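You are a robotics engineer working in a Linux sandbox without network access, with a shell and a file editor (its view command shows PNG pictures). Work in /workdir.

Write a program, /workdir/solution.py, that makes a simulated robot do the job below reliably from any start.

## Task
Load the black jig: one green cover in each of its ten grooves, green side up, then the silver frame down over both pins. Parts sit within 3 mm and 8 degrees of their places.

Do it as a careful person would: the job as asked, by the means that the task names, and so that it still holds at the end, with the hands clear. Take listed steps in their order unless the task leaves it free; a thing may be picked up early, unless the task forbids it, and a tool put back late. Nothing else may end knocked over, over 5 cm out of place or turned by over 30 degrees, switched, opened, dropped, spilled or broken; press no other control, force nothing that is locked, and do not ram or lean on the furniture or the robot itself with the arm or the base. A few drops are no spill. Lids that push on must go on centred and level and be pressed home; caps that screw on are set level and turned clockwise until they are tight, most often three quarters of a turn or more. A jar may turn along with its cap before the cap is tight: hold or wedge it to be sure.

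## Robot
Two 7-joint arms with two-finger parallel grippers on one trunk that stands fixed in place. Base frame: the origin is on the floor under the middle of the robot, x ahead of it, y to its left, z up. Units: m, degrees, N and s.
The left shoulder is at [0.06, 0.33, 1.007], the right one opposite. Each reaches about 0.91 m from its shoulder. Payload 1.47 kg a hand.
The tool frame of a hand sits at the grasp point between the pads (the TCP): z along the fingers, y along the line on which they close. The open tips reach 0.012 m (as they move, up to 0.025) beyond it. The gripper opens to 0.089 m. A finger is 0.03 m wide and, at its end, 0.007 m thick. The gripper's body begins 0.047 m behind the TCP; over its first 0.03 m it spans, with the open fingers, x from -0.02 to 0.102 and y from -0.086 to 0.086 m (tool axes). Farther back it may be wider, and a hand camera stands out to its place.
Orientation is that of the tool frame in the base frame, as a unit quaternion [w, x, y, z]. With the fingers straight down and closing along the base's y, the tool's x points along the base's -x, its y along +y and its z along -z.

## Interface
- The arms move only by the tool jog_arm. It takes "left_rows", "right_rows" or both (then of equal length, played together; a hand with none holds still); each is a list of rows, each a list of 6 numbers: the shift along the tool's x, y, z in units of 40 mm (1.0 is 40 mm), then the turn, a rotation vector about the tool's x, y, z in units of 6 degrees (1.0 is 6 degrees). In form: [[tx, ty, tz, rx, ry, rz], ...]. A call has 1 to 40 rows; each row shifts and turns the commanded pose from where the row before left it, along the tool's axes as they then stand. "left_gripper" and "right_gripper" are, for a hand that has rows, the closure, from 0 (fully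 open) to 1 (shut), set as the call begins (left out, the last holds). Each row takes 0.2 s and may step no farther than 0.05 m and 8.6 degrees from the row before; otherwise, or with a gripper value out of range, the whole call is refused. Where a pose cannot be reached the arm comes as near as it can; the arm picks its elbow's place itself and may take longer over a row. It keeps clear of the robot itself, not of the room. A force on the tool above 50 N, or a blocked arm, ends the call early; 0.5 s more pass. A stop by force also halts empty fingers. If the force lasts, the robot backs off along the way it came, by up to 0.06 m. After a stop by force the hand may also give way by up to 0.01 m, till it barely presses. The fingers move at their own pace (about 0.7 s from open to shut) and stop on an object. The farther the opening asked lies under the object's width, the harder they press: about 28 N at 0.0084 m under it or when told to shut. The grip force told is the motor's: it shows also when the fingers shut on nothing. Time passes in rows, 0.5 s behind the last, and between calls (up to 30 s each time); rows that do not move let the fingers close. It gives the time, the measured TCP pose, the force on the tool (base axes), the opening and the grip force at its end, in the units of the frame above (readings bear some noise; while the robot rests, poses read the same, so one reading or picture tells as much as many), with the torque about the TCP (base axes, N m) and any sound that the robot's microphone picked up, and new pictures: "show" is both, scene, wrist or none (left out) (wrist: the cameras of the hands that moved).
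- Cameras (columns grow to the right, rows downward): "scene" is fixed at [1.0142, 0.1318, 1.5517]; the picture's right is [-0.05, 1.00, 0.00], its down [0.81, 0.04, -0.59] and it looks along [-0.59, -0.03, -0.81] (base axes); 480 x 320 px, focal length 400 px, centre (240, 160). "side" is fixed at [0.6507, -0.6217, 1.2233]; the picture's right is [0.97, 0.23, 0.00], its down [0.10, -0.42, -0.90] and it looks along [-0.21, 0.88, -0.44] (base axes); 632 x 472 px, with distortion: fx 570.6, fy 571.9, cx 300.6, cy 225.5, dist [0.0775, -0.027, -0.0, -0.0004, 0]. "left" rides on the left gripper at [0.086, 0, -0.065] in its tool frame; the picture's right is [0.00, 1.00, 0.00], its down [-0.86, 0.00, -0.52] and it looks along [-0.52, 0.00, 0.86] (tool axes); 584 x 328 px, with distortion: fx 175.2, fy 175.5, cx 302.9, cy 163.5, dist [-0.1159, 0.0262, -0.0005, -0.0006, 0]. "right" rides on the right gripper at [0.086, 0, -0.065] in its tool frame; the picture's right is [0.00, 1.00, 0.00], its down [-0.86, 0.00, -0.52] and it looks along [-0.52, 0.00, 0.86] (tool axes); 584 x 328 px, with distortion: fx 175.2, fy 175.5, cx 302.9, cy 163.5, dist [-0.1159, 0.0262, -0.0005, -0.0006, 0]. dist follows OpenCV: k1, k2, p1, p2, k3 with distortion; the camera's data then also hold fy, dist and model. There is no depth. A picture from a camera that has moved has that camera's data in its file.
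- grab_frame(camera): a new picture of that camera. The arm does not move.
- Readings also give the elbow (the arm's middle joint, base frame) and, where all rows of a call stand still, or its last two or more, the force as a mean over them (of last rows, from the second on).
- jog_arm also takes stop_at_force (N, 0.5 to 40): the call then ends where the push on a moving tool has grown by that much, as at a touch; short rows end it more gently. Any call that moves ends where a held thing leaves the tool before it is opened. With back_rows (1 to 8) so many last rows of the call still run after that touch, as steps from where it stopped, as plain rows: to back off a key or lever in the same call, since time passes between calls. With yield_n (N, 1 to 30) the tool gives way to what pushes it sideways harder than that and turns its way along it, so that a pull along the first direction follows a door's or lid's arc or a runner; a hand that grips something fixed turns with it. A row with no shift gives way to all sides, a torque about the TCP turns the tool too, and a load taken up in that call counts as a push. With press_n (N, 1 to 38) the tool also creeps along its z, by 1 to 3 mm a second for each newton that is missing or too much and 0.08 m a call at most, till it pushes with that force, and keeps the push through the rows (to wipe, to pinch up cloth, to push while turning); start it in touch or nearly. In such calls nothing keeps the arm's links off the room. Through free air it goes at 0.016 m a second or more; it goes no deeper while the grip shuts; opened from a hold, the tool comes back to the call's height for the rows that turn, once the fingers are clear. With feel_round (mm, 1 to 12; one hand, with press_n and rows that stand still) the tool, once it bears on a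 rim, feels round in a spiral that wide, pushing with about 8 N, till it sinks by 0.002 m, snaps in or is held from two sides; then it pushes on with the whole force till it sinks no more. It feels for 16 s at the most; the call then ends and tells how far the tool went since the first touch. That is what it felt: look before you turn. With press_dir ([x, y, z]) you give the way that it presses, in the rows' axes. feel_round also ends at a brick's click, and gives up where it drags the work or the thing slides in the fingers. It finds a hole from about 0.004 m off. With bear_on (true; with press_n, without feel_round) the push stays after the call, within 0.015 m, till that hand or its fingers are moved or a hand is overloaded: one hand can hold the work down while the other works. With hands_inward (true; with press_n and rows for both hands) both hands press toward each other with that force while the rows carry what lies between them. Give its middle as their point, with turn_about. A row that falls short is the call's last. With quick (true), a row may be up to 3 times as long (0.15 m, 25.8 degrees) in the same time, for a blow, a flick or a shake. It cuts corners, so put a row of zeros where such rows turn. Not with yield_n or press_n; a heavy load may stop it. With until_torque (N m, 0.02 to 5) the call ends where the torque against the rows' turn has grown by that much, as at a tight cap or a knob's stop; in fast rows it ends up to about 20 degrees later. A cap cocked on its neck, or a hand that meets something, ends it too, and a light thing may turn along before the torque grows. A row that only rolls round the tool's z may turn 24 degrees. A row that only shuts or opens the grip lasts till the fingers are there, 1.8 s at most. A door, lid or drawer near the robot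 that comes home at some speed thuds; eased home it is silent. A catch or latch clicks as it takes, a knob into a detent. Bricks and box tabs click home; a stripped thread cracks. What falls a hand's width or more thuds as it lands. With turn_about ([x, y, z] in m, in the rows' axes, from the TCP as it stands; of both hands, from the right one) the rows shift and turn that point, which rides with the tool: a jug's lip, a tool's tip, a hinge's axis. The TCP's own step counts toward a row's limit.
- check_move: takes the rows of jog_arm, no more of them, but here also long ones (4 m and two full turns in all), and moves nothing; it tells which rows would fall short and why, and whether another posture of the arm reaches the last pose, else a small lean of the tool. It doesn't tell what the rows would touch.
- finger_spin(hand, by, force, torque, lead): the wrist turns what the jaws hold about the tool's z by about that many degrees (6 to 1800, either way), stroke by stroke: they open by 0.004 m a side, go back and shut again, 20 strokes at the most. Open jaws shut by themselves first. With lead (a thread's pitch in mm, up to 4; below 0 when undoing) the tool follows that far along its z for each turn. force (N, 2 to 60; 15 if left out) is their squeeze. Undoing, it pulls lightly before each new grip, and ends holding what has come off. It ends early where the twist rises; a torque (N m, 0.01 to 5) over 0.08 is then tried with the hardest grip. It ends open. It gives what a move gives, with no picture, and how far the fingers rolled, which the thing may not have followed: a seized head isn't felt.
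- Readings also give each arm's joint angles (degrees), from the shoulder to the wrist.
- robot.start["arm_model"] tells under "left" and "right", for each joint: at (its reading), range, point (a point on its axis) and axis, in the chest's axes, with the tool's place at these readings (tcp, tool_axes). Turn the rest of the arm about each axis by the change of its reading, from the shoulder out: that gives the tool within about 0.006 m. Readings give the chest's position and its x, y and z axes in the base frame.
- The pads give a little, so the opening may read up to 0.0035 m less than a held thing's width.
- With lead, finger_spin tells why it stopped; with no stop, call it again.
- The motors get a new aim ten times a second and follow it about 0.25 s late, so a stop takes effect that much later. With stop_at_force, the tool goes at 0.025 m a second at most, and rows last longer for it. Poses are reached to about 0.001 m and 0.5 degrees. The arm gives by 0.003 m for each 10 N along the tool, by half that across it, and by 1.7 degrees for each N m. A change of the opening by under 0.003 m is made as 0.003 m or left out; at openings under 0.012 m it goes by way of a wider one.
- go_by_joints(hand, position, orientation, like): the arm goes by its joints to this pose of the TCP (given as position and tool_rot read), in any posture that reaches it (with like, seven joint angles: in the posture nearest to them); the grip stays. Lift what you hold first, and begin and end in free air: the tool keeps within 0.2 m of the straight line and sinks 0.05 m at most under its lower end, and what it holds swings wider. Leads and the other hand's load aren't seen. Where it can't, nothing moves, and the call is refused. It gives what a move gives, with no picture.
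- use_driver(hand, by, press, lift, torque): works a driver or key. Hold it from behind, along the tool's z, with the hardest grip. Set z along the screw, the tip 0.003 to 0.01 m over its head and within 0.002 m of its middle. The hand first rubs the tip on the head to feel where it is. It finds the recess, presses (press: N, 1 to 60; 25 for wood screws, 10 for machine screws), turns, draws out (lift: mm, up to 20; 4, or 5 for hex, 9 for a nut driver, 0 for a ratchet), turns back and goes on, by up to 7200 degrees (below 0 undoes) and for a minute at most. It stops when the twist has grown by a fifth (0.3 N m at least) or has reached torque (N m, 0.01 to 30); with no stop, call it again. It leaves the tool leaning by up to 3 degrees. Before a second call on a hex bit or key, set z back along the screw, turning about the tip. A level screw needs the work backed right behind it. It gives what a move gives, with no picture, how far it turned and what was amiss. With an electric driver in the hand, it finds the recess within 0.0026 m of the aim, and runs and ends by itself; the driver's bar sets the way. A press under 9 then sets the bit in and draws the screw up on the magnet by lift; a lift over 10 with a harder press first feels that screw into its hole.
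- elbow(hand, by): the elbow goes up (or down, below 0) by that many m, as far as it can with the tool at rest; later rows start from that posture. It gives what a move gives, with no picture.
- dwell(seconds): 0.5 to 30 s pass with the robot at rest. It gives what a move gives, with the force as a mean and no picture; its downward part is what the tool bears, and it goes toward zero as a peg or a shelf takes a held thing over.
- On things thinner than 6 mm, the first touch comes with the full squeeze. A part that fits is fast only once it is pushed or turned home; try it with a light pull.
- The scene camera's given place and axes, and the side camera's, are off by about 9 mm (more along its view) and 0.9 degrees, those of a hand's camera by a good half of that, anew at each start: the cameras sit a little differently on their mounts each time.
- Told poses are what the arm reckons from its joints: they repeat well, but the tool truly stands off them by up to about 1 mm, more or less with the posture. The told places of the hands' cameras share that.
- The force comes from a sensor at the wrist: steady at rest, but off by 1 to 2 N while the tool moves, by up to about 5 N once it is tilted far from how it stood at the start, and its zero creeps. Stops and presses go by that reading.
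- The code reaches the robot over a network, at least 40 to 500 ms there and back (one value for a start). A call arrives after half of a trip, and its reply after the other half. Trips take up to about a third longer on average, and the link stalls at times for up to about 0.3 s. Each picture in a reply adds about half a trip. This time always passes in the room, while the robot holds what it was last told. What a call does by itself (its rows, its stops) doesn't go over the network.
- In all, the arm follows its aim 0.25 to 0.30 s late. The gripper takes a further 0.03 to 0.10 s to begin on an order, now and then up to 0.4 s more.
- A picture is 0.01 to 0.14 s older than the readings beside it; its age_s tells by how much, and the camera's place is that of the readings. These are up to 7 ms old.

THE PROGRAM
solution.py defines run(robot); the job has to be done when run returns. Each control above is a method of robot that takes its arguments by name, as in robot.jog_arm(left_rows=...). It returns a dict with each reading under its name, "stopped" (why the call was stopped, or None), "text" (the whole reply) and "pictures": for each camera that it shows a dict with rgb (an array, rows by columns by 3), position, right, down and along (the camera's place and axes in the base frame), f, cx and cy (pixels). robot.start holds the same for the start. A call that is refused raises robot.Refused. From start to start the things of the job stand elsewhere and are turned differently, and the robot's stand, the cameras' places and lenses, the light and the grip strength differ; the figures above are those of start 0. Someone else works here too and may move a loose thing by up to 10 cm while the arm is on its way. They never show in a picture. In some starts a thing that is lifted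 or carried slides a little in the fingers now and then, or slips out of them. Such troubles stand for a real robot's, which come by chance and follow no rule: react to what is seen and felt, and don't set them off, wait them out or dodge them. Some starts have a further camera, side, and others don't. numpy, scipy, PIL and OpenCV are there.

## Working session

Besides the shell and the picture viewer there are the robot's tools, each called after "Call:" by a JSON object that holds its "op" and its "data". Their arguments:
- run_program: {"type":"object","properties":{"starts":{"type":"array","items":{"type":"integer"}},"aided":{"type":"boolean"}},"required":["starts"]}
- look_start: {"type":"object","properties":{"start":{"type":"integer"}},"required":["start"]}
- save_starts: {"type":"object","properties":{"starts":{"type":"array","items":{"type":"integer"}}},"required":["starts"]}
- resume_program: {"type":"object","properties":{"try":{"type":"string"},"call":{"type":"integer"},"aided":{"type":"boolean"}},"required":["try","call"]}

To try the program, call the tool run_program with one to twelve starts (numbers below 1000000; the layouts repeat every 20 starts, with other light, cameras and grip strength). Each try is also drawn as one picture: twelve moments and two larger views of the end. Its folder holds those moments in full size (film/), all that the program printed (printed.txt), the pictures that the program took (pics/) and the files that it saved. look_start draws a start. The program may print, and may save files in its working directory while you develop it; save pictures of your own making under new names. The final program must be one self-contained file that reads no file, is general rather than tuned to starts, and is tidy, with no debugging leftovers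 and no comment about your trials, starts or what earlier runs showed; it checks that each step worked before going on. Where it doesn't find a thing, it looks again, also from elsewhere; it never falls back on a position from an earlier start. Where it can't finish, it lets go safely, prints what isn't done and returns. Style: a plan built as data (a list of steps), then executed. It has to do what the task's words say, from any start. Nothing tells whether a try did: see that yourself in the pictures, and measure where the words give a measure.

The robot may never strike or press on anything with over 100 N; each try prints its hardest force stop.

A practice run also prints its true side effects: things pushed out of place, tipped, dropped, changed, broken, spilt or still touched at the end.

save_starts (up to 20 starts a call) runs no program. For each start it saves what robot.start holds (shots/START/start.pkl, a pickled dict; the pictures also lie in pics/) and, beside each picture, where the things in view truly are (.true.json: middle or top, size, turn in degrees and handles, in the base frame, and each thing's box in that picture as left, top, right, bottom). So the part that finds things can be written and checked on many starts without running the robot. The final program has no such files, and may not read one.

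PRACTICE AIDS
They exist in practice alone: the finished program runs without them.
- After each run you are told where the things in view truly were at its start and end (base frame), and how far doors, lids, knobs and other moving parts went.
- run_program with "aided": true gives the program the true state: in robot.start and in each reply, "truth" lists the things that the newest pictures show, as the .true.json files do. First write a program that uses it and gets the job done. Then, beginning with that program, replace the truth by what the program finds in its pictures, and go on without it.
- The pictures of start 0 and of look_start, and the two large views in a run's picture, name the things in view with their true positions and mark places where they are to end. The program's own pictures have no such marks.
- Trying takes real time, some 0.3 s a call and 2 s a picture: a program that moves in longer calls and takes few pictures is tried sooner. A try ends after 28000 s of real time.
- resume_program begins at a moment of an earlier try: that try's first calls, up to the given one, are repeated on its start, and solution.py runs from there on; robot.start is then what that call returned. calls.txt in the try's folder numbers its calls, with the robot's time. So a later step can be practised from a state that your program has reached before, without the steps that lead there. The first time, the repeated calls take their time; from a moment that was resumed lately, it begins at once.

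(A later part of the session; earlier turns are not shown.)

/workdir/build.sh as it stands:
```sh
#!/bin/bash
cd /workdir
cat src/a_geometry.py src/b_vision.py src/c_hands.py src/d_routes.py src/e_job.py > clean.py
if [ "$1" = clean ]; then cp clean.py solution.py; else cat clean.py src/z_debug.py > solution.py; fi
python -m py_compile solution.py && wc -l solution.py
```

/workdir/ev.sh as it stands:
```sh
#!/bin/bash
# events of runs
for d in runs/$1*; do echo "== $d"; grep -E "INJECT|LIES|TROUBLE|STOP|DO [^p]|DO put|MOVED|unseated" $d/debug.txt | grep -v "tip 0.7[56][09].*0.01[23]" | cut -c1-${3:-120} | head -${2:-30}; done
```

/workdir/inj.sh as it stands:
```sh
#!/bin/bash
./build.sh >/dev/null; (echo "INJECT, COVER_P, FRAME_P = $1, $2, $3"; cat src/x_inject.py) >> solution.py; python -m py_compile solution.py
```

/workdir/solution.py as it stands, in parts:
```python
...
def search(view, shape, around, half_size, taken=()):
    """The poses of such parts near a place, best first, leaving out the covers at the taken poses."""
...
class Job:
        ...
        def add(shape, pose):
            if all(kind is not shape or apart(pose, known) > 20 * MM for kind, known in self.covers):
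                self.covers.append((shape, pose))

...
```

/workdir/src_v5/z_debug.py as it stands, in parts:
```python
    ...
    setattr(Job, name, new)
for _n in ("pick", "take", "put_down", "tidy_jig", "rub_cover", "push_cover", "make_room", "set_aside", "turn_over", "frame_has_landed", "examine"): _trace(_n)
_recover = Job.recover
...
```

```bash
cd /workdir; sed -n 30,160p src/a_geometry.py; cat src/b_vision.py
```

```text
GROOVE_PITCH = 14.8 * MM
COVER_LENGTH, COVER_WIDTH = 62 * MM, 13.2 * MM
FRAME_WIDTH, FRAME_HEIGHT = 56 * MM, 8 * MM
FRAME_END_BAR, FRAME_SIDE_BAR = 20 * MM, 12 * MM
PIN_PLACE = 88 * MM

# The robot.
FULL_OPENING = 0.0888
FINGER_HALF_WIDTH = 15 * MM
WRIST_BEHIND, WRIST_ASIDE = 0.247, 0.076
EASY_STRETCH, FULL_STRETCH = 0.620, 0.641
WRIST_TURN = 140
# The shut fingers push with their broad or their narrow side: their turn, and the room that they need.
PUSHING_FACES = (90, 17 * MM), (0, 9 * MM)


class Trouble(Exception):
    """A step did not work out."""


# ---------------------------------------------------------------- geometry

def rigid(shift=(0, 0, 0), turn=(0, 0, 0)):
    pose = np.eye(4)
    pose[:3, :3] = Rotation.from_rotvec(turn, degrees=True).as_matrix()
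    pose[:3, 3] = shift
    return pose


def level(x, y, z, yaw):
    return rigid((x, y, z), (0, 0, yaw))


def inverse(pose):
    return np.linalg.inv(pose)


def moved(pose, points):
    return np.asarray(points, float) @ pose[:3, :3].T + pose[:3, 3]


def shifted(pose, shift):
    return rigid(shift) @ pose


def raised(pose, by):
    return shifted(pose, (0, 0, by))


def at_height(pose, z):
    return raised(pose, z - pose[2, 3])


def heading(pose):
    """The direction that the pose's x has, or had before a lean about its y."""
    side = pose[:2, 1] * np.sign(pose[2, 2])
    return np.degrees(np.arctan2(-side[0], side[1]))


def laid_flat(pose, z):
    return level(*pose[:2, 3], z, heading(pose))


def wrapped(angle, period=360):
    return (angle + period / 2) % period - period / 2


def tilt(pose):
    return np.degrees(np.arccos(min(1.0, abs(pose[2, 2]))))


def roll(pose):
    """How far the pose's y points upward."""
    return np.degrees(np.arcsin(np.clip(pose[2, 1], -1, 1)))


def twisted(pose, twist):
    """The pose after a shift (mm) and a turn (degrees) in its own axes."""
    return pose @ rigid(twist[:3] * MM, twist[3:])


def twist_between(first, second):
    step = inverse(first) @ second
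    return np.r_[step[:3, 3] / MM, Rotation.from_matrix(step[:3, :3]).as_rotvec(degrees=True)]


def is_near(first, second, distance, angle):
    twist = twist_between(first, second)
    return np.linalg.norm(twist[:3]) * MM <= distance and np.linalg.norm(twist[3:]) <= angle


def apart(first, second):
    """The distance between two poses, seen from above."""
    return np.linalg.norm(first[:2, 3] - second[:2, 3])


def both_ways(pose):
    return [pose, pose @ rigid(turn=(0, 0, 180))]


def turned_like(pose, other):
    return max(both_ways(pose), key=lambda way: way[:3, 0] @ other[:3, 0])


def box(xs, ys, zs):
    return np.array(list(itertools.product(xs, ys, zs)), float)


def tip_reach(opening):
    """How far the fingertips stand beyond the TCP: the fingers swing on links."""
    link = 55 * MM
    return 25.5 * MM - link + np.sqrt(link ** 2 - (opening / 2 - 9 * MM) ** 2)


def tool_for(corner, lean, opening):
    """The tool pose that has the fingertips' lower corner at a pose whose x points to the camera.

    A lean raises the camera.
    """
    return (corner @ rigid(turn=(180, 0, 0)) @ rigid(turn=(0, lean, 0))
            @ rigid((FINGER_HALF_WIDTH, 0, -tip_reach(opening))))


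def tip_height(tool, opening):
    return moved(tool, box((-FINGER_HALF_WIDTH, FINGER_HALF_WIDTH), (0,), (tip_reach(opening),)))[:, 2].min()


def groove_pose(jig, number):
    return jig @ level((number - (GROOVES - 1) / 2) * GROOVE_PITCH, 0, COVER_SEAT - BENCH, 90)


# ---------------------------------------------------------------- the parts' looks

# Pictures are scaled so that the bench's green has this brightness.
BENCH_BRIGHTNESS = 120


def ramp(value, none, full):
    return np.clip((value - none) / (full - none), 0, 1)


def cover_coloured(rgb):
    red, green, blue = np.moveaxis(rgb, -1, 0)
    return ramp(2 * (green - np.maximum(red, blue)) / (green + BENCH_BRIGHTNESS), 0.26, 0.42)


def cover_or_glare(rgb):
    return np.maximum(cover_coloured(rgb), ramp(rgb[..., 1], 180, 220))


def back_coloured(rgb):
    return ramp(np.minimum(rgb[..., 0], rgb[..., 2] + 25), 135, 215)


def bench_coloured(rgb):
    red, green, blue = np.moveaxis(rgb + 4.0, -1, 0)
    return ramp(red / green, 0.82, 0.62) * ramp(blue / green, 1.25, 1.1) * (1 - cover_coloured(rgb))


def jig_coloured(rgb):
    dark = ramp(rgb[..., 1] / BENCH_BRIGHTNESS, 1.0, 0.8)
    return np.maximum(dark * (1 - bench_coloured(rgb)), cover_coloured(rgb) / 2 + cover_or_glare(rgb) / 2)


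def frame_coloured(rgb):
    bright = ramp(rgb[..., 1] / BENCH_BRIGHTNESS, 0.55, 0.8)
    return bright * (1 - bench_coloured(rgb)) * (1 - cover_coloured(rgb))


def jig_contrast(rgb):
    """High on the jig's top; low on the bench, on the walls that mirror it, and in glare."""
    return np.minimum(rgb @ (1.0, -0.6, 0.0), 0.8 * (BENCH_BRIGHTNESS - rgb[..., 1])).clip(min=-35)


def frame_contrast(rgb):
    return rgb @ (0.8, -0.6, 0.4)


def cover_contrast(rgb):
    return rgb @ (0.0, 1.0, -1.0)


def back_contrast(rgb):
    return rgb[..., 0]


def edge(start, end, spacing=2.5):
    """Samples (x, y, normal x, normal y) along an edge given in mm; the part lies to its left."""
    start, end = np.array(start, float), np.array(end, float)
    length = np.linalg.norm(end - start)
    count = max(2, round(length / spacing))
    along = (np.arange(count)[:, None] + 0.5) / count
    dx, dy = (end - start) / length
    return np.c_[(start + along * (end - start)) * MM, np.tile((dy, -dx), (count, 1))]


def arc(centre_x, radius, angles):
    """Samples on a circle about a point of the x axis, in mm; a negative radius makes a hole."""
    normals = np.c_[np.cos(np.radians(angles)), np.sin(np.radians(angles))]
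    return np.c_[((centre_x, 0) + abs(radius) * normals) * MM, np.sign(radius) * normals]


def mirrored(*quarter):
    return np.vstack([np.vstack(quarter) * (x, y, x, y) for x in (1, -1) for y in (1, -1)])


# How far a fit may go from its guess: shifts in mm and turns in degrees, in the part's axes.
LYING = (30, 30, 0.01, 0.01, 0.01, 20)
LEVEL = (30, 30, 10, 0.01, 0.01, 20)
PITCHED = (30, 30, 10, 0.01, 10, 20)
ROLLED = (30, 30, 4, 20, 10, 20)
ANYHOW = (30, 30, 10, 6, 6, 20)
PINCHED = (30, 30, 1, 0.01, 1, 20)
MOUNT_PLAY = (4, 4, 4, 0.3, 0.3, 0.3)
MOUNT_FIXED = (0.001,) * 6


@dataclass(eq=False)
class Shape:
    """What a part looks like."""
    name: str
    outline: np.ndarray  # samples of its edges
    height: float  # of the outline above its underside
    slabs: tuple  # half lengths and half widths in mm that add to (1) or cut (-1) its plan
    contrast: Callable  # a measure of pixels that falls outward across the outline
    coloured: Callable  # how well pixels fit the part, from 0 to 1
    purity: float  # the least share of its top that has that colour
    usual_z: float
    freedoms: tuple  # the ways in which it may lie, the likeliest first

    def __post_init__(self):
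        self.half_length, self.half_width, _ = np.max(self.slabs, axis=0) * MM


JIG = Shape("jig",
            mirrored(edge((79, 36), (0, 36)), edge((84, 24), (84, 32)),
                     edge((96, 18), (88, 18)), edge((98, 0), (98, 16), 1.5)),
            JIG_TOP - BENCH, ((84, 36, 1), (98, 18, 1)), jig_contrast, jig_coloured, 0.78, BENCH, (LEVEL,))
FRAME = Shape("frame",
              mirrored(edge((96, 28), (0, 28)), edge((98, 0), (98, 26)), edge((0, 16), (76, 16)),
                       edge((78, 14), (78, 0)), arc(88, -3.7, range(15, 180, 30))),
              FRAME_HEIGHT, ((98, 28, 1), (78, 16, -1)), frame_contrast, frame_coloured, 0.85, BENCH,
              (ANYHOW,))
COVER = Shape("cover",
              mirrored(edge((23.5, 6.25), (0, 6.25)), arc(23.9, 6.2, (22, 36, 50, 70))),
              3.5 * MM, ((31, 6.5, 1),), cover_contrast, cover_coloured, 0.55, RAIL_TOP, (PITCHED, ROLLED))
UPTURNED = replace(COVER, name="upturned cover", contrast=back_contrast, coloured=back_coloured)
REST = Shape("rest", mirrored(edge((196, 34), (0, 34), 5), edge((198, 0), (198, 14), 1.5)),
             PLATE_TOP - BENCH, ((198, 34, 1),), frame_contrast, frame_coloured, 0.6, BENCH, (LYING,))
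RAILS = replace(REST, name="rails", slabs=((198, 23, 1), (198, 17, -1)))


def end_drop(shape, pose):
    """How far a tilted part's end may lie under its middle."""
    return shape.half_length * np.sin(np.radians(tilt(pose)))


# ---------------------------------------------------------------- pictures

# The part of the bench that the hands can reach: its middle and its half size.
WORK_AREA = level(0.64, 0.11, BENCH, 0), (0.30, 0.58)


class Lens:
    """A hand camera: its lens and its pose in the tool frame."""

    def __init__(self, picture, tool):
        self.focal = np.array([picture["f"], picture.get("fy", picture["f"])])
        self.centre = np.array([picture["cx"], picture["cy"]])
        self.distortion = picture.get("dist", (0, 0, 0, 0, 0))
        axes = np.array([picture["right"], picture["down"], picture["along"]]).T
        camera = rigid(picture["position"], Rotation.from_matrix(axes).as_rotvec(degrees=True))
        self.mount = inverse(tool) @ camera

    def project(self, points):
        """Pixels of points given in the tool frame."""
        local = moved(inverse(self.mount), points)
        depth = np.maximum(local[..., 2], np.hypot(local[..., 0], local[..., 1]) / 3 + 1e-6)
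        x, y = local[..., 0] / depth, local[..., 1] / depth
        k1, k2, p1, p2, k3 = self.distortion
        r2 = x * x + y * y
        scale = 1 + r2 * (k1 + r2 * (k2 + r2 * k3))
        bent = np.stack([x * scale + 2 * p1 * x * y + p2 * (r2 + 2 * x * x),
                         y * scale + p1 * (r2 + 2 * y * y) + 2 * p2 * x * y], -1)
        return self.centre + self.focal * bent


class View:
    """One picture of a hand camera, with the tool pose that it was taken from."""

    def __init__(self, rgb, lens, tool, opening):
        rgb = np.asarray(rgb, np.float32)
        bench = rgb[..., 1][bench_coloured(rgb) > 0.9]
        self.rgb = rgb * np.float32(BENCH_BRIGHTNESS / np.median(bench) if bench.size else 1)
        self.lens, self.tool, self.opening = lens, tool, opening
        self.hidden = np.zeros(self.rgb.shape[:2], np.uint8)
        self.hide_gripper()

    @property
    def eye(self):
        return (self.tool @ self.lens.mount)[:3, 3]

    def hide(self, corners):
        """Mark what a convex body (corners in the tool frame) hides."""
        outline = np.array([a + (b - a) * t for a, b in itertools.combinations(corners, 2)
                            for t in np.linspace(0, 1, 5)])
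        hull = cv2.convexHull(np.round(self.lens.project(outline)).astype(np.int32))
        cv2.fillConvexPoly(self.hidden, hull, 1)

    def hide_gripper(self):
        inner, tip = self.opening / 2 / MM, tip_reach(self.opening) / MM
        pad = box((-16, 16), (inner + 0.3, inner + 9), (tip + 1, tip - 12))
        finger = box((-16, 16), (inner + 0.3, inner + 14), (tip - 12, tip - 42))
        links = np.vstack([box((-18, 18), (inner + 2, inner + 26), (tip - 40, tip - 62)),
                           box((-18, 18), (inner / 2 + 6, inner / 2 + 52), (-66,))])
        for side in (1, -1):
            for body in (pad, finger, links):
                self.hide(body * (MM, side * MM, MM))
        self.hide(box((-20, 34), (-48, 48), (-52, -70)) * MM)

    def hide_held(self, shape, pose):
        """Mark what a part in the hand hides."""
        x, y = shape.half_length + 3 * MM, shape.half_width + 2 * MM
        self.hide(moved(inverse(self.tool) @ pose, box((-x, x), (-y, y), (0, shape.height + MM))))

    def project(self, points):
        return self.lens.project(moved(inverse(self.tool), points))

    def shows(self, points, pixels, slant=68):
        """Which points are in the picture, not hidden and not seen too flat."""
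        rows, columns = self.hidden.shape
        u, v = np.moveaxis(np.round(pixels).astype(int), -1, 0)
        inside = (u > 2) & (u < columns - 3) & (v > 2) & (v < rows - 3)
        free = self.hidden[np.clip(v, 0, rows - 1), np.clip(u, 0, columns - 1)] == 0
        sight = self.eye - points
        steep = np.hypot(sight[..., 0], sight[..., 1]) < np.tan(np.radians(slant)) * sight[..., 2]
        return inside & free & steep

    def sample(self, pixels):
        u, v = np.moveaxis(pixels.astype(np.float32), -1, 0)
        return cv2.remap(self.rgb, u, v, cv2.INTER_CUBIC, borderMode=cv2.BORDER_REPLICATE).clip(0, 255)


class Plan:
    """A picture laid onto a level plane: rows run along the plane's y, columns along its x."""

    def __init__(self, view, origin, half_x, half_y, cell):
        xs, ys = (np.arange(-half, half + cell / 2, cell) for half in (half_x, half_y))
        self.origin, self.cell = origin, cell
        self.points = moved(origin, np.stack(np.broadcast_arrays(xs, ys[:, None], 0.0), -1))
        pixels = view.project(self.points)
        self.seen, self.rgb = view.shows(self.points, pixels, 62), view.sample(pixels)

    @property
    def bare(self):
        return (bench_coloured(self.rgb) > 0.8) & self.seen

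    def room(self, free):
        """How far each cell is from the nearest one that is not free."""
        return cv2.distanceTransform(np.pad(free, 1).astype(np.uint8), cv2.DIST_L2, 3)[1:-1, 1:-1] * self.cell

    def cells_of(self, points):
        x, y, _ = (moved(inverse(self.origin), points) / self.cell).round().astype(int).T
        return y + self.seen.shape[0] // 2, x + self.seen.shape[1] // 2

    def blank_covers(self, poses):
        for pose in poses:
            self.rgb[self.footprint(COVER, pose, 1.5 * MM)] = 0

    def footprint(self, shape, pose, margin=0.0):
        x, y, _ = np.moveaxis(moved(inverse(pose), self.points), -1, 0)
        return slab_mask(shape, x, y, margin)


def slab_mask(shape, x, y, margin=0.0):
    mask = np.zeros(np.broadcast(x, y).shape, bool)
    for half_length, half_width, sign in shape.slabs:
        grown = sign * margin
        mask[(abs(x) <= half_length * MM + grown) & (abs(y) <= half_width * MM + grown)] = sign > 0
    return mask


def lies_on(part, shape, pose, margin):
    return slab_mask(shape, *(inverse(pose) @ part)[:2, 3], margin)


def matches(plan, shape, count=14, least=0.35):
    """The poses at which a shape fits the colours of a plan best."""
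    signal = ((2 * shape.coloured(plan.rgb) - 1) * plan.seen).astype(np.float32)
    rim = min(12 * MM, shape.half_width)
    reach = round((shape.half_length + 2 * rim) / plan.cell)
    steps = np.arange(-reach, reach + 1) * plan.cell
    best, best_yaw = np.full(signal.shape, -np.inf), np.zeros(signal.shape)
    for yaw in range(0, 180, 3):
        cos, sin = np.cos(np.radians(yaw)), np.sin(np.radians(yaw))
        x, y = cos * steps + sin * steps[:, None], cos * steps[:, None] - sin * steps
        inside = slab_mask(shape, x, y)
        around = slab_mask(shape, x, y, rim) & ~inside
        ends = around & (abs(x) > 0.75 * shape.half_length)
        kernel = inside / inside.sum() - 0.7 * around / around.sum() - 0.3 * ends / ends.sum()
        score = cv2.filter2D(signal, -1, kernel.astype(np.float32) / 2, borderType=cv2.BORDER_CONSTANT)
        best_yaw[score > best] = yaw
        best = np.maximum(best, score)
    found = []
    while len(found) < count and best.max() >= least:
        cell = np.unravel_index(np.argmax(best), best.shape)
        found.append(level(*plan.points[cell][:2], shape.usual_z, heading(plan.origin) + best_yaw[cell]))
        best[plan.footprint(shape, found[-1], 0.6 * shape.half_width + 1.5 * MM)] = -np.inf
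    return found


# ---------------------------------------------------------------- fitting outlines

# Which outline samples a view shows, at which of them an edge was found, and where it was found.
Edges = namedtuple("Edges", "view shown found points pixels normals")


def find_edges(view, shape, pose, radius):
    """Look for the outline of a part within so many pixels of where its pose puts it."""
    count = len(shape.outline)
    points = np.c_[shape.outline[:, :2], np.full(count, shape.height)]
    tangents = np.c_[-shape.outline[:, 3], shape.outline[:, 2], np.zeros(count)]
    world = moved(pose, points)
    pixels = view.project(world)
    run = view.project(moved(pose, points + 0.1 * MM * tangents)) - pixels
    normals = np.c_[-run[:, 1], run[:, 0]] / (np.linalg.norm(run, axis=1, keepdims=True) + 1e-12)
    steps = np.arange(-radius - 1, radius + 1.01, 0.25)
    profile = shape.contrast(view.sample(pixels[:, None] + steps[:, None] * normals[:, None]))
    fall, steps = profile[:, :-6] - profile[:, 6:], steps[3:-3]
    peak = np.argmax(fall * np.exp(-0.5 * (steps / radius) ** 2), axis=1).clip(1, len(steps) - 2)
    before, top, after = (fall[np.arange(count), peak + k] for k in (-1, 0, 1))
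    offset = steps[peak] + 0.125 * (before - after) / np.minimum(before - 2 * top + after, -1e-6)
    shown = view.shows(world, pixels)
    found = shown & (top > 7) & (top >= before) & (top >= after)
    pixels = pixels + offset[:, None] * normals
    return Edges(view, shown, found, points[found], pixels[found], normals[found])


def edge_errors(edges, pose):
    """Misfits in pixels, and their slopes for a twist of the part and one of the camera."""
    view = edges.view
    world = moved(pose, edges.points)
    pixels = view.project(world)
    errors = np.sum((pixels - edges.pixels) * edges.normals, axis=1)
    slopes = np.stack([np.sum((view.project(world + axis * 1e-5) - pixels) * edges.normals, axis=1)
                       for axis in np.eye(3)], axis=1) / 1e-5

    def twist_slopes(frame):
        local = slopes @ frame[:3, :3]
        return np.c_[local * MM, np.radians(np.cross(moved(inverse(frame), world), local))]

    return errors, twist_slopes(pose), -twist_slopes(view.tool @ view.lens.mount)


def robust_step(errors, slopes, so_far, freedom, scale):
    """One step of least squares that gives little weight to stray edges."""
    weights = 1 / (1 + (errors / scale) ** 2)
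    stiffness = 1 / np.square(freedom)
    return -np.linalg.solve(slopes.T @ (weights[:, None] * slopes) + np.diag(stiffness),
                            slopes.T @ (weights * errors) + stiffness * so_far)


# support: the share of the visible outline that lies on edges; shown: the share that is visible.
# Each is counted for the part's sides and for its ends, and the worse one is kept.
Fit = namedtuple("Fit", "pose support shown")


def judged(shape, sightings, pose):
    shown = np.array([edges.shown for edges in sightings])
    hits = np.array([edges.found for edges in sightings])
    hits[hits] = np.concatenate([abs(edge_errors(edges, pose)[0]) < 1.3 for edges in sightings])
    ends = abs(shape.outline[:, 2]) > 0.6
    support = min(hits[:, group].sum() / max(1, shown[:, group].sum()) for group in (ends, ~ends))
    return Fit(pose, support, min(shown.any(axis=0)[group].mean() for group in (ends, ~ends)))


def fit(views, shape, guess, freedom=LYING, radius=6):
    """The pose near a guess at which a part's outline lies on the edges in the pictures."""
    pose = guess
    for reach in [radius] + [r for r in (10, 7, 5, 4, 3) if r < radius] + [2, 2]:
        sightings = [find_edges(view, shape, pose, reach) for view in views]
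        for _ in range(3):
            terms = [edge_errors(edges, pose) for edges in sightings]
            errors, slopes = (np.concatenate([term[k] for term in terms]) for k in (0, 1))
            so_far = twist_between(guess, pose)
            pose = twisted(pose, robust_step(errors, slopes, so_far, freedom, 0.25 * reach))
    return judged(shape, sightings, pose)


def is_sure(found, support=0.4, shown=0.3):
    return found.support >= support and found.shown >= shown


def colour_share(view, shape, pose):
    """The share of a part's visible top that has the part's colour."""
    plan = Plan(view, pose @ rigid((0, 0, shape.height)), shape.half_length, shape.half_width, MM)
    top = plan.seen & plan.footprint(shape, pose, -2 * MM)
    return shape.coloured(plan.rgb)[top].sum() / max(1, top.sum())


def search(view, shape, around, half_size, taken=()):
    """The poses of such parts near a place, best first, leaving out the covers at the taken poses."""
    plan = Plan(view, laid_flat(around, shape.usual_z + shape.height), *half_size, 1.5 * MM)
    plan.blank_covers(taken)
    poses = []
    for guess in matches(plan, shape):
        for freedom in shape.freedoms:
            found = fit([view], shape, guess, freedom)
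            if (is_sure(found, 0.35, 0.5) and -18 * MM < found.pose[2, 3] - BENCH < 45 * MM
                    and colour_share(view, shape, found.pose) > shape.purity):
                poses.append(found.pose)
                break
    return poses


def bare_bench(view):
    """The points of the work area, and how far bare bench is seen all round each."""
    middle, half_size = WORK_AREA
    plan = Plan(view, middle, *half_size, 3 * MM)
    return plan.points, plan.room(plan.bare)


def search_bench(view, shape, taken=()):
    """Search the whole work area, leaving out look-alikes beyond the bench's edges."""
    points, room = bare_bench(view)
    if room.max() < 9 * MM:
        return []
    edges = cv2.convexHull(points[room >= 9 * MM][:, :2].astype(np.float32))
    return [pose for pose in search(view, shape, *WORK_AREA, taken)
            if cv2.pointPolygonTest(edges, tuple(pose[:2, 3]), True) > -15 * MM]


def search_whole(view, shape):
    """Only those parts on the bench whose outline is plain at both ends; a dark strip has but sides."""
    return [pose for pose in search_bench(view, shape)
            if is_sure(fit([view], shape, pose, radius=3), 0.55, 0.7)]


def bare_spots(view, near, needed):
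    """Places with so much bare bench around them, on the robot's side of a pose, the best first."""
    points, room = bare_bench(view)
    merit = 6 * np.minimum(room, needed + 20 * MM) - np.linalg.norm(points - near[:3, 3], axis=-1)
    usable = (room > needed) & (points[..., 0] < near[0, 3])
    return (level(*point, 0) for point in points[usable][np.argsort(-merit[usable])])


def ends_there(view, pose):
    """Whether a pale streak ends where a cover would; glare and the frame's bars go on."""
    plan = Plan(view, pose @ rigid((0, 0, COVER.height)), 43 * MM, 3 * MM, MM)
    along = np.median(plan.rgb[..., 0], axis=0)
    return max(along[:5].mean(), along[-5:].mean()) < 0.8 * np.median(along)


def search_upturned(view):
    frames = search_bench(view, FRAME)
    return [pose for pose in search_bench(view, UPTURNED) if ends_there(view, pose)
            and not any(lies_on(pose, FRAME, frame, 4 * MM) for frame in frames)]


def triangulate(shape, seen, guess, freedom, mount_play=MOUNT_FIXED):
    """Solve for a part's pose, and for the camera's pose on the tool as far as that has play.

    seen holds one camera's views from several sides, each with the pose that fits it alone.
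    Returns the part's pose and the misfit of the worst view in pixels.
    """
    lens = seen[0][0].lens
    told, pose = lens.mount, guess
    sightings = [find_edges(view, shape, alone, 2) for view, alone in seen]
    for scale in (8, 4, 2, 1, 0.5, 0.5, 0.5):
        terms = [edge_errors(edges, pose) for edges in sightings]
        errors, by_part, by_camera = (np.concatenate([term[k] for term in terms]) for k in range(3))
        so_far = np.r_[twist_between(guess, pose), twist_between(told, lens.mount)]
        step = robust_step(errors, np.c_[by_part, by_camera], so_far, freedom + mount_play, scale)
        pose, lens.mount = twisted(pose, step[:6]), twisted(lens.mount, step[6:])
    return pose, max(np.median(abs(edge_errors(edges, pose)[0])) for edges in sightings)


def agreed_pose(shape, seen):
    """The pose of a part on which all three views agree, or else two of them."""
    for some in [seen, *itertools.combinations(seen, 2)]:
        pose, misfit = triangulate(shape, some, some[-1][1], shape.freedoms[-1])
        if misfit < 1.4:
            return pose if shape is FRAME else pose @ rigid(turn=(-roll(pose), 0, 0))
    raise Trouble(f"the pictures of the {shape.name} do not agree")


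# ---------------------------------------------------------------- the room around a cover

class Floor:
    """The bench or the rest's plate that a fallen cover lies on, and what stands higher than that."""

    def __init__(self, views, cover, jig, rests):
        plans = [Plan(view, laid_flat(cover, BENCH), 0.18, 0.18, 0.75 * MM) for view in views]
        self.plan, self.origin = plans[0], plans[0].origin
        walls = [(JIG, jig)]
        for rest in rests:
            if lies_on(cover, REST, rest, 3 * MM):
                self.origin = at_height(self.origin, PLATE_TOP)
                walls.append((RAILS, rest))
            else:
                walls.append((REST, rest))
        free = np.any([plan.bare for plan in plans], axis=0)
        free |= self.plan.footprint(COVER, cover, 4 * MM + end_drop(COVER, cover))
        for shape, pose in walls:
            free |= self.plan.footprint(shape, pose, 18 * MM)  # a wall hides and shades the floor by it
        for shape, pose in walls:
            free &= ~self.plan.footprint(shape, pose)
        self.room = self.plan.room(free)

    def room_at(self, pose, points):
        return self.room[self.plan.cells_of(moved(pose, points))]

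    def place_for_fingers(self):
        """Where upright fingers have most room to take the cover by its two ends, or None."""
        tips = box(np.linspace(-15, 15, 7), (-44, -38, -32, 32, 38, 44), (0,)) * MM
        places = []
        for turn, aside in itertools.product(range(-30, 31), np.arange(-12, 12.1, 0.5) * MM):
            place = self.origin @ rigid(turn=(0, 0, 90 + turn)) @ rigid((aside, 0, 0))
            off_middle = abs(aside) + (COVER_LENGTH - COVER_WIDTH) / 2 * abs(np.sin(np.radians(turn)))
            room = self.room_at(place, tips).min()
            if room > 1.3 * MM and off_middle < 12.5 * MM:
                places.append((min(room, 5 * MM) - off_middle / 20, place))
        return max(places, key=lambda pair: pair[0])[1] if places else None

    def way_out(self):
        """A straight push that takes the cover into the open, or as far as it goes.

        Returns the place at which the shut fingers begin it, and their shift.
        """
        steps, pushes = np.arange(0, 0.2, MM), []
        for angle, aside, face in itertools.product(range(0, 360, 6), (0, -0.5, 0.5), PUSHING_FACES):
            turn, needed = face
            behind = COVER.half_length * abs(np.cos(np.radians(angle))) + 32 * MM
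            line = self.origin @ rigid(turn=(0, 0, angle)) @ rigid((-behind, aside * needed, 0))
            rooms = self.room_at(line, np.outer(steps, (1, 0, 0)))
            merit = np.where(rooms > 50 * MM, 1 - steps, rooms + 0.3 * steps) + needed * (3 - abs(aside))
            merit *= (np.minimum.accumulate(rooms) >= needed) * (steps > behind + 25 * MM)
            length = steps[merit.argmax()] - 30 * MM
            pushes.append((merit.max(), line @ level(8 * MM, 0, 0, turn), length * line[:3, 0]))
        merit, start, shift = max(pushes, key=lambda push: push[0])
        if merit == 0:
            raise Trouble("there is no room to push the cover")
        return start, shift


# ---------------------------------------------------------------- the grooves

EMPTY, SEATED, UNSEATED = "empty", "seated", "unseated"


def groove_state(view, groove):
    """A cover is seated if it fills its groove: one that leans or has slid leaves a dark gap."""
    green = colour_share(view, COVER, groove)
    if green + colour_share(view, UPTURNED, groove) < 0.05:
        return EMPTY
    plan = Plan(view, raised(groove, COVER.height), 25 * MM, 5.25 * MM, 0.5 * MM)
    across = np.median(plan.rgb[..., 1], axis=1)
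    along = np.max(plan.rgb[..., 1], axis=0)
    filled = min(across.min(), along.min()) > 0.5 * np.median(across)
    centred = is_near(groove, fit([view], COVER, groove).pose, 2.6 * MM, 2.5)
    return SEATED if green > 0.4 and filled and centred else UNSEATED


def cover_along(view, groove, taken):
    """The pose of a green cover that lies along a groove and mostly in it, or None."""
    plan = Plan(view, raised(groove, COVER.height), 70 * MM, 22 * MM, 0.7 * MM)
    plan.blank_covers(taken)
    for pose in matches(plan, COVER, 3):
        pose = at_height(turned_like(pose, groove), COVER_SEAT)
        along, across, _, _, _, turn = abs(twist_between(groove, pose))
        if along < 25 and across < 6 and turn < 7:
            return pose
    return None
```

```bash
cd /workdir; sed -i 's/"take", "put_down", "tidy_jig"/"take", "carry_to", "put_down", "tidy_jig"/' src/z_debug.py; ./inj.sh 4 0.25 0.25; tail -3 solution.py | cut -c1-100
```

```text
            raise Trouble("injected drop")
    return _move(self, target, stride)
Hand.move = _move2
```

Call:
{"op": "run_program", "data": {"starts": [40,33,26,37], "aided": true}}

```text
start 40: the program ran to its end; ended at 948 s after 493 calls; force stops 0; side effects: none; picture: runs/032_start40/film.png
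truly, at the start (base frame, m): black grooved jig middle [0.708, 0.221, 0.777], turned -75.0 degrees; green cover middle [0.584, 0.225, 0.774], turned -4.0 degrees; green cover middle [0.579, 0.185, 0.774], turned -2.0 degrees; green cover middle [0.576, 0.145, 0.774], turned -2.0 degrees; green cover middle [0.574, 0.104, 0.774], turned -5.0 degrees; green cover middle [0.57, 0.065, 0.774], turned -7.0 degrees; green cover middle [0.568, 0.024, 0.774], turned -5.0 degrees; green cover middle [0.564, -0.016, 0.774], turned -2.0 degrees; green cover middle [0.561, -0.054, 0.774], turned -5.0 degrees; green cover middle [0.558, -0.094, 0.774], turned -6.0 degrees; green cover middle [0.556, -0.135, 0.774], turned -7.0 degrees; hold-down frame middle [0.692, -0.022, 0.764], turned 82.0 degrees; ribbed cover rest middle [0.569, 0.045, 0.766], turned -95.0 degrees
truly, at the end (base frame, m): black grooved jig middle [0.708, 0.221, 0.777], turned -75.0 degrees; green cover middle [0.69, 0.285, 0.776], turned 15.0 degrees; green cover middle [0.695, 0.271, 0.776], turned 14.0 degrees; green cover middle [0.698, 0.257, 0.776], turned 15.0 degrees; green cover middle [0.703, 0.242, 0.776], turned 15.0 degrees; green cover middle [0.706, 0.229, 0.776], turned 15.0 degrees; green cover middle [0.71, 0.214, 0.776], turned 15.0 degrees; green cover middle [0.714, 0.2, 0.776], turned 15.0 degrees; green cover middle [0.717, 0.185, 0.776], turned 15.0 degrees; green cover middle [0.722, 0.171, 0.776], turned 16.0 degrees; green cover middle [0.726, 0.157, 0.776], turned 15.0 degrees; hold-down frame middle [0.709, 0.221, 0.782], turned 105.0 degrees
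truly, parts that move: roller wheel turns from 0 (shut) to 360 (open) degrees: 0.4 at the start, 0.4 to 0.4 on the way, 0.4 at the end; press ram slides from 0 (shut) to 28 (open) mm: 0 at the start, 0 to 0 on the way, 0 at the end; press lever turns from 0 (shut) to 80 (open) degrees: -0 at the start, -0 to -0 on the way, -0 at the end; plus-one key slides from 0 (shut) to 2 (open) mm: -0 at the start, -0 to -0 on the way, -0 at the end; clear key slides from 0 (shut) to 2 (open) mm: -0 at the start, -0 to -0 on the way, -0 at the end
seat cover 6: injected drop
seat cover 7: injected drop
seat cover 8: injected drop
put the frame over the pins: injected drop
Done: ten covers are seated and the frame is down over both pins.

start 33: the program ran to its end; ended at 3749 s after 1304 calls; force stops 0; side effects: none; picture: runs/032_start33/film.png
truly, at the start (base frame, m): black grooved jig middle [0.702, 0.3, 0.777], turned 106.0 degrees; green cover middle [0.559, 0.369, 0.774], turned 3.0 degrees; green cover middle [0.559, 0.329, 0.774], turned 5.0 degrees; green cover middle [0.561, 0.289, 0.774], turned 5.0 degrees; green cover middle [0.564, 0.248, 0.774], turned 3.0 degrees; green cover middle [0.565, 0.208, 0.774], turned 0.0 degrees; green cover middle [0.569, 0.168, 0.774], turned 3.0 degrees; green cover middle [0.57, 0.128, 0.774], turned 5.0 degrees; green cover middle [0.572, 0.089, 0.774], turned 3.0 degrees; green cover middle [0.574, 0.049, 0.774], turned 1.0 degrees; green cover middle [0.577, 0.008, 0.774], turned 0.0 degrees; hold-down frame middle [0.744, 0.057, 0.764], turned -114.0 degrees; ribbed cover rest middle [0.567, 0.188, 0.766], turned -87.0 degrees
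truly, at the end (base frame, m): black grooved jig middle [0.725, 0.382, 0.777], turned 104.0 degrees; green cover middle [0.71, 0.447, 0.776], turned 14.0 degrees; green cover middle [0.737, 0.331, 0.776], turned -166.0 degrees; green cover middle [0.714, 0.433, 0.776], turned 14.0 degrees; green cover middle [0.716, 0.418, 0.776], turned 14.0 degrees; green cover middle [0.743, 0.318, 0.776], turned -166.0 degrees; green cover middle [0.72, 0.404, 0.776], turned 14.0 degrees; green cover middle [0.723, 0.389, 0.776], turned 14.0 degrees; green cover middle [0.727, 0.375, 0.776], turned 13.0 degrees; green cover middle [0.731, 0.361, 0.776], turned 13.0 degrees; green cover middle [0.734, 0.346, 0.776], turned 14.0 degrees; hold-down frame middle [0.726, 0.382, 0.782], turned -76.0 degrees; ribbed cover rest middle [0.567, 0.188, 0.766], turned -87.0 degrees
truly, parts that move: press lever turns from 0 (shut) to 80 (open) degrees: -0 at the start, -0 to -0 on the way, -0 at the end; press ram slides from 0 (shut) to 28 (open) mm: 0 at the start, 0 to 0 on the way, 0 at the end; roller wheel turns from 0 (shut) to 360 (open) degrees: 0.4 at the start, 0.4 to 0.4 on the way, 0.4 at the end; clear key slides from 0 (shut) to 2 (open) mm: -0 at the start, -0 to -0 on the way, -0 at the end; plus-one key slides from 0 (shut) to 2 (open) mm: -0 at the start, -0 to -0 on the way, -0 at the end
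seat cover 2: injected drop
seat cover 2: injected drop
seat cover 4: injected drop
seat cover 9: the fingers met something on their way to the upturned cover
seat cover 9: the fingers met something on their way to the upturned cover
seat cover 9: the fingers met something on their way to the upturned cover
seat cover 9: the fingers met something on their way to the upturned cover
seat cover 9: the fingers met something on their way to the upturned cover
seat cover 9: the fingers met something on their way to the upturned cover
seat cover 9: the upturned cover is not in the fingers
seat cover 10: the fingers met something on their way to the upturned cover
seat cover 10: the fingers met something on their way to the upturned cover
seat cover 10: the fingers met something on their way to the upturned cover
seat cover 10: the fingers met something on their way to the upturned cover
seat cover 10: the fingers met something on their way to the upturned cover
seat cover 10: the fingers met something on their way to the upturned cover
put the frame over the pins: injected drop
Done: ten covers are seated and the frame is down over both pins.

start 26: the program ran to its end; ended at 2290 s after 866 calls; force stops 0; side effects: none; picture: runs/032_start26/film.png
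truly, at the start (base frame, m): black grooved jig middle [0.75, 0.18, 0.777], turned -90.0 degrees; green cover middle [0.629, 0.281, 0.774], turned -2.0 degrees; green cover middle [0.626, 0.241, 0.774], turned 0.0 degrees; green cover middle [0.624, 0.201, 0.774], turned 0.0 degrees; green cover middle [0.623, 0.16, 0.774], turned -2.0 degrees; green cover middle [0.621, 0.12, 0.774], turned -5.0 degrees; green cover middle [0.621, 0.08, 0.774], turned -2.0 degrees; green cover middle [0.619, 0.04, 0.774], turned 0.0 degrees; green cover middle [0.618, 0.001, 0.774], turned -2.0 degrees; green cover middle [0.616, -0.039, 0.774], turned -4.0 degrees; green cover middle [0.615, -0.08, 0.774], turned -5.0 degrees; hold-down frame middle [0.745, -0.042, 0.764], turned -110.0 degrees; ribbed cover rest middle [0.621, 0.101, 0.766], turned -92.0 degrees
truly, at the end (base frame, m): black grooved jig middle [0.75, 0.18, 0.777], turned -90.0 degrees; green cover middle [0.751, 0.128, 0.776], turned 0.0 degrees; green cover middle [0.751, 0.247, 0.776], turned 0.0 degrees; green cover middle [0.751, 0.113, 0.776], turned 0.0 degrees; green cover middle [0.749, 0.232, 0.776], turned 0.0 degrees; green cover middle [0.752, 0.217, 0.776], turned 0.0 degrees; green cover middle [0.751, 0.203, 0.776], turned 0.0 degrees; green cover middle [0.75, 0.187, 0.776], turned 0.0 degrees; green cover middle [0.749, 0.173, 0.776], turned 0.0 degrees; green cover middle [0.749, 0.158, 0.776], turned 1.0 degrees; green cover middle [0.75, 0.143, 0.776], turned 0.0 degrees; hold-down frame middle [0.751, 0.18, 0.782], turned -90.0 degrees
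truly, parts that move: press lever turns from 0 (shut) to 80 (open) degrees: -0 at the start, -0 to -0 on the way, -0 at the end; roller wheel turns from 0 (shut) to 360 (open) degrees: 0.4 at the start, 0.4 to 0.4 on the way, 0.4 at the end; press ram slides from 0 (shut) to 28 (open) mm: 0 at the start, 0 to 0 on the way, 0 at the end; clear key slides from 0 (shut) to 2 (open) mm: -0 at the start, -0 to -0 on the way, -0 at the end; top small drawer unit drawer slides from 0 (shut) to 315 (open) mm: 0 at the start, 0 to 0 on the way, 0 at the end; plus-one key slides from 0 (shut) to 2 (open) mm: -0 at the start, -0 to -0 on the way, -0 at the end
seat cover 1: injected drop
seat cover 2: injected drop
seat cover 2: injected drop
seat cover 9: the fingers met something on their way to the upturned cover
seat cover 10: the fingers met something on their way to the upturned cover
seat cover 10: the fingers met something on their way to the upturned cover
seat cover 10: the left hand was stopped (stopped in row 4 (left hand): the held thing left the tool; the commanded pose is now the measured one)
seat cover 10: the upturned cover is not in the fingers
seat cover 10: the left hand was stopped (stopped in row 3 (left hand): the held thing left the tool; the commanded pose is now the measured one)
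put the frame over the pins: injected drop
Done: ten covers are seated and the frame is down over both pins.

start 37: the program ran to its end; ended at 978 s after 442 calls; force stops 0; side effects: none; picture: runs/032_start37/film.png
truly, at the start (base frame, m): black grooved jig middle [0.65, 0.23, 0.777], turned -90.0 degrees; green cover middle [0.511, 0.331, 0.774], turned 2.0 degrees; green cover middle [0.511, 0.292, 0.774], turned 4.0 degrees; green cover middle [0.512, 0.252, 0.774], turned 4.0 degrees; green cover middle [0.514, 0.21, 0.774], turned 1.0 degrees; green cover middle [0.514, 0.17, 0.774], turned -1.0 degrees; green cover middle [0.517, 0.13, 0.774], turned 1.0 degrees; green cover middle [0.517, 0.09, 0.774], turned 4.0 degrees; green cover middle [0.518, 0.051, 0.774], turned 1.0 degrees; green cover middle [0.519, 0.011, 0.774], turned 0.0 degrees; green cover middle [0.521, -0.03, 0.774], turned -1.0 degrees; hold-down frame middle [0.674, -0.027, 0.764], turned -58.0 degrees; ribbed cover rest middle [0.516, 0.151, 0.766], turned -89.0 degrees; press lever middle [0.859, -0.02, 1.078], turned to -0.0 degrees (shut 0.0, open 80.0); plastic cover middle [0.748, 0.48, 0.776], turned -90.0 degrees; plastic cover middle [0.763, 0.481, 0.776], turned -90.0 degrees
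truly, at the end (base frame, m): black grooved jig middle [0.65, 0.229, 0.777], turned -90.0 degrees; green cover middle [0.65, 0.296, 0.776], turned -1.0 degrees; green cover middle [0.648, 0.281, 0.776], turned 0.0 degrees; green cover middle [0.651, 0.163, 0.776], turned 0.0 degrees; green cover middle [0.651, 0.266, 0.776], turned 0.0 degrees; green cover middle [0.65, 0.251, 0.776], turned 0.0 degrees; green cover middle [0.65, 0.237, 0.776], turned 0.0 degrees; green cover middle [0.65, 0.222, 0.776], turned 0.0 degrees; green cover middle [0.65, 0.207, 0.776], turned 0.0 degrees; green cover middle [0.651, 0.192, 0.776], turned 0.0 degrees; green cover middle [0.65, 0.177, 0.776], turned 0.0 degrees; hold-down frame middle [0.65, 0.229, 0.782], turned -90.0 degrees
truly, parts that move: press lever turns from 0 (shut) to 80 (open) degrees: -0 at the start, -0 to -0 on the way, -0 at the end; press ram slides from 0 (shut) to 28 (open) mm: 0 at the start, 0 to 0 on the way, 0 at the end; roller wheel turns from 0 (shut) to 360 (open) degrees: 0.4 at the start, 0.4 to 0.4 on the way, 0.4 at the end; clear key slides from 0 (shut) to 2 (open) mm: -0 at the start, -0 to -0 on the way, -0 at the end; plus-one key slides from 0 (shut) to 2 (open) mm: -0 at the start, -0 to -0 on the way, -0 at the end
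seat cover 2: injected drop
seat cover 2: something lies on the grooves
seat cover 3: the left hand was stopped (stopped in row 4 (left hand): the held thing left the tool; the commanded pose is now the measured one)
seat cover 3: injected drop
seat cover 6: injected drop
Done: ten covers are seated and the frame is down over both pins.
```

```bash
cd /workdir; ./ev.sh 032_start33 120 150
```

```text
== runs/032_start33
[86s c30] MOVED black grooved jig [23.0, 82.0, 0.0, -2.0]
[195s c87] INJECT cover [0.682, 0.425, 0.829]
[200s c90]    LIES [0.666, 0.328, 0.762] -46.0 180
[200s c90] TROUBLE injected drop
[200s c90] DO carry_to [0.559, 0.329, 0.772]
[204s c92] DO put_down
[209s c93] STOP left [0.5621, 0.3289, 0.7948] tip 0.7669 [-0.4, -0.6, 0.5] 0.0093 stopped in row 20 (left hand): the force on the tool changed by as m
[338s c133] INJECT cover [0.596, 0.338, 0.829]
[343s c136]    LIES [0.666, 0.328, 0.762] -46.0 180
[343s c136]    LIES [0.598, 0.329, 0.77] 17.0 17
[343s c136] TROUBLE injected drop
[343s c136] DO carry_to [0.561, 0.289, 0.772]
[347s c138] DO put_down
[352s c139] STOP left [0.5645, 0.2896, 0.7948] tip 0.7669 [0.1, -0.6, 1.4] 0.0093 stopped in row 20 (left hand): the force on the tool changed by as m
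[473s c170] DO examine cover [0.601, 0.329, 0.772]
[568s c222] DO examine cover [0.566, 0.208, 0.772]
[602s c237] INJECT cover [0.677, 0.393, 0.829]
[606s c240]    LIES [0.666, 0.328, 0.762] -46.0 180
[606s c240]    LIES [0.672, 0.353, 0.762] -44.0 180
[606s c240] TROUBLE injected drop
[606s c240] DO carry_to [0.565, 0.208, 0.772]
[611s c242] DO put_down
[616s c243] STOP left [0.5681, 0.2087, 0.7947] tip 0.7668 [-0.6, -0.1, 1.0] 0.0093 stopped in row 19 (left hand): the force on the tool changed by as 
[804s c320] DO examine cover [0.572, 0.089, 0.772]
[941s c396] DO turn_over [0.662, 0.362, 0.772]
[953s c402] DO examine upturned cover [0.662, 0.362, 0.772]
[978s c412] STOP left [0.6744, 0.3501, 0.7991] tip 0.7712 [-1.3, -1.6, 2.4] 0.024 stopped in row 14 (left hand): the force on the tool changed by as m
[978s c412] TROUBLE the fingers met something on their way to the upturned cover
[1049s c436] DO turn_over [0.668, 0.336, 0.772]
[1082s c441] DO examine upturned cover [0.668, 0.336, 0.772]
[1107s c451] STOP left [0.6689, 0.3239, 0.7913] tip 0.7636 [-0.5, -1.5, 1.4] 0.0243 stopped in row 16 (left hand): the force on the tool changed by as
[1107s c451] TROUBLE the fingers met something on their way to the upturned cover
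[1181s c476] DO turn_over [0.665, 0.303, 0.772]
[1224s c482] DO examine upturned cover [0.665, 0.303, 0.772]
[1250s c492] STOP left [0.6705, 0.3239, 0.7915] tip 0.764 [0.1, -1.5, 1.6] 0.0243 stopped in row 17 (left hand): the force on the tool changed by as m
[1250s c492] TROUBLE the fingers met something on their way to the upturned cover
[1319s c516] DO turn_over [0.667, 0.328, 0.772]
[1354s c522] DO examine upturned cover [0.667, 0.328, 0.772]
[1379s c532] STOP left [0.6804, 0.313, 0.7985] tip 0.7708 [-0.6, -1.6, 1.9] 0.0243 stopped in row 14 (left hand): the force on the tool changed by as 
[1379s c532] TROUBLE the fingers met something on their way to the upturned cover
[1454s c558] DO turn_over [0.663, 0.362, 0.772]
[1493s c563] DO examine upturned cover [0.663, 0.362, 0.772]
[1518s c573] STOP left [0.6866, 0.339, 0.8025] tip 0.7748 [-0.2, -1.7, 2.3] 0.0237 stopped in row 12 (left hand): the force on the tool changed by as 
[1518s c573] TROUBLE the fingers met something on their way to the upturned cover
[1597s c599] DO set_aside upturned cover [0.663, 0.318, 0.772]
[1634s c602] DO examine upturned cover [0.663, 0.318, 0.772]
[1659s c612] STOP left [0.6695, 0.3243, 0.7907] tip 0.763 [0.1, -1.5, 1.9] 0.0237 stopped in row 17 (left hand): the force on the tool changed by as m
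[1659s c612] TROUBLE the fingers met something on their way to the upturned cover
[1738s c637] DO make_room upturned cover [0.665, 0.302, 0.772]
[1782s c643] DO take upturned cover 
[1797s c650] DO carry_to [0.724, 0.247, 0.76]
[1800s c651] DO put_down
[1804s c652] STOP left [0.7247, 0.2463, 0.7965] tip 0.7754 [0.8, -1.0, 2.0] 0.0615 stopped in row 16 (left hand): the force on the tool changed by as 
[1880s c679] DO turn_over [0.721, 0.248, 0.772]
[1922s c684] DO examine upturned cover [0.721, 0.248, 0.772]
[1955s c698] STOP left [0.7319, 0.2435, 0.7908] tip 0.763 [0.3, -0.8, 1.9] 0.0084 stopped in row 4 (left hand): the held thing left the tool; the comm
[1955s c698] TROUBLE the upturned cover is not in the fingers
[1955s c698] DO carry_to [0.731, 0.246, 0.759]
[1958s c700] DO put_down
[1964s c701] STOP left [0.7308, 0.2433, 0.7915] tip 0.7637 [0.7, -1.1, 1.6] 0.0084 stopped in row 23 (left hand): the force on the tool changed by as 
[2043s c728] DO turn_over [0.724, 0.248, 0.772]
[2088s c734] DO examine upturned cover [0.724, 0.248, 0.772]
[2122s c749] DO carry_to [0.652, 0.535, 0.76]
[2126s c750] DO put_down
[2135s c753] DO examine upturned cover [0.652, 0.535, 0.76]
[2148s c760] DO take upturned cover 
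[2161s c763] STOP left [0.668, 0.5234, 0.7891] tip 0.7601 [-0.1, -0.3, 1.7] 0.0237 stopped in row 16 (left hand): the force on the tool changed by as 
[2305s c808] STOP left [0.6433, 0.5308, 0.788] tip 0.76 [0.3, -1.1, 1.5] 0.0243 stopped in row 16 (left hand): the force on the tool changed by as muc
[2336s c828] DO turn_over [0.664, 0.35, 0.772]
[2348s c834] DO examine upturned cover [0.664, 0.35, 0.772]
[2373s c844] STOP left [0.6876, 0.3393, 0.8032] tip 0.7754 [0.0, -1.3, 1.8] 0.0231 stopped in row 12 (left hand): the force on the tool changed by as 
[2373s c844] TROUBLE the fingers met something on their way to the upturned cover
[2455s c870] DO set_aside upturned cover [0.663, 0.362, 0.772]
[2491s c873] DO examine upturned cover [0.663, 0.362, 0.772]
[2516s c883] STOP left [0.6763, 0.3506, 0.8004] tip 0.7727 [0.8, -1.6, 1.5] 0.0243 stopped in row 13 (left hand): the force on the tool changed by as 
[2516s c883] TROUBLE the fingers met something on their way to the upturned cover
[2589s c907] DO turn_over [0.663, 0.362, 0.772]
[2630s c912] DO examine upturned cover [0.663, 0.362, 0.772]
[2655s c922] STOP left [0.6861, 0.3387, 0.8028] tip 0.7749 [0.2, -1.9, 2.1] 0.0243 stopped in row 12 (left hand): the force on the tool changed by as 
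[2655s c922] TROUBLE the fingers met something on their way to the upturned cover
[2733s c948] DO turn_over [0.672, 0.331, 0.772]
[2775s c954] DO examine upturned cover [0.672, 0.331, 0.772]
[2800s c964] STOP left [0.6877, 0.339, 0.803] tip 0.7753 [0.9, -1.4, 1.5] 0.0237 stopped in row 13 (left hand): the force on the tool changed by as mu
[2800s c964] TROUBLE the fingers met something on their way to the upturned cover
[2871s c988] DO set_aside upturned cover [0.673, 0.353, 0.772]
[2911s c992] DO examine upturned cover [0.673, 0.353, 0.772]
[2936s c1002] STOP left [0.6871, 0.3395, 0.8032] tip 0.7755 [1.1, -1.4, 1.8] 0.0237 stopped in row 13 (left hand): the force on the tool changed by as
[2936s c1002] TROUBLE the fingers met something on their way to the upturned cover
[3020s c1028] DO turn_over [0.671, 0.327, 0.772]
[3060s c1033] DO examine upturned cover [0.671, 0.327, 0.772]
[3084s c1043] STOP left [0.6666, 0.3599, 0.7975] tip 0.7698 [1.3, -1.1, 1.2] 0.0237 stopped in row 14 (left hand): the force on the tool changed by as
[3084s c1043] TROUBLE the fingers met something on their way to the upturned cover
[3157s c1069] DO make_room upturned cover [0.669, 0.344, 0.772]
[3287s c1104] DO turn_over [0.676, 0.267, 0.772]
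[3322s c1109] DO examine upturned cover [0.676, 0.267, 0.772]
[3352s c1121] DO carry_to [0.652, 0.535, 0.76]
[3355s c1122] DO put_down
[3364s c1125] DO examine upturned cover [0.652, 0.535, 0.76]
[3378s c1132] DO take upturned cover 
[3437s c1156] DO examine cover [0.639, 0.516, 0.772]
[3463s c1166] STOP left [0.6576, 0.5252, 0.7878] tip 0.7599 [1.0, -1.9, 1.5] 0.0243 stopped in row 16 (left hand): the force on the tool changed by as
[3540s c1206] INJECT frame [0.646, 0.453, 0.833]
[3542s c1207] MOVED hold-down frame [2.0, 0.0, -34.0, -2.0]
[3545s c1209]    LIES [0.669, 0.368, 0.773] -78.0 20
[3545s c1209] TROUBLE injected drop
[3545s c1209] DO carry_to [0.745, 0.057, 0.76]
[3548s c1210] DO put_down
[3557s c1214] DO frame_has_landed
[3580s c1220] DO examine frame [0.67, 0.368, 0.769]
[3606s c1231] DO examine frame [0.671, 0.367, 0.768]
[3641s c1244] DO carry_to [0.744, 0.057, 0.76]
[3645s c1245] DO put_down
[3650s c1246] MOVED hold-down frame [1.0, 0.0, -44.0, 0.0]
```

```bash
cd /workdir; ./build.sh clean; awk 'length>110 {print FILENAME": "FNR}' solution.py; python3 - <<'EOF'
import ast,re,collections
src=open('solution.py').read()
tree=ast.parse(src)
names=set()
for n in ast.walk(tree):
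    if isinstance(n,(ast.FunctionDef,ast.ClassDef)): names.add(n.name)
for n in tree.body:
    if isinstance(n,ast.Assign):
        for t in n.targets:
            for x in ast.walk(t):
                if isinstance(x,ast.Name): names.add(x.id)
    if isinstance(n,(ast.Import,ast.ImportFrom)):
        for a in n.names: names.add(a.name)
for nm in sorted(names):
    if len(re.findall(r'\b'+re.escape(nm)+r'\b',src))<2: print("unused",nm)
print([l for l in src.split('\n') if re.search(r'open\(|truth|pickle|start \d|trial|debug',l)])
EOF
python3 -m pyflakes solution.py 2>&1 | head; md5sum solution.py
```

```text
1546 solution.py
unused __post_init__
unused numpy
[]
python3.13: No module named pyflakes
14382d0f7965ceecfd261f0e7e9bdff0  solution.py
```

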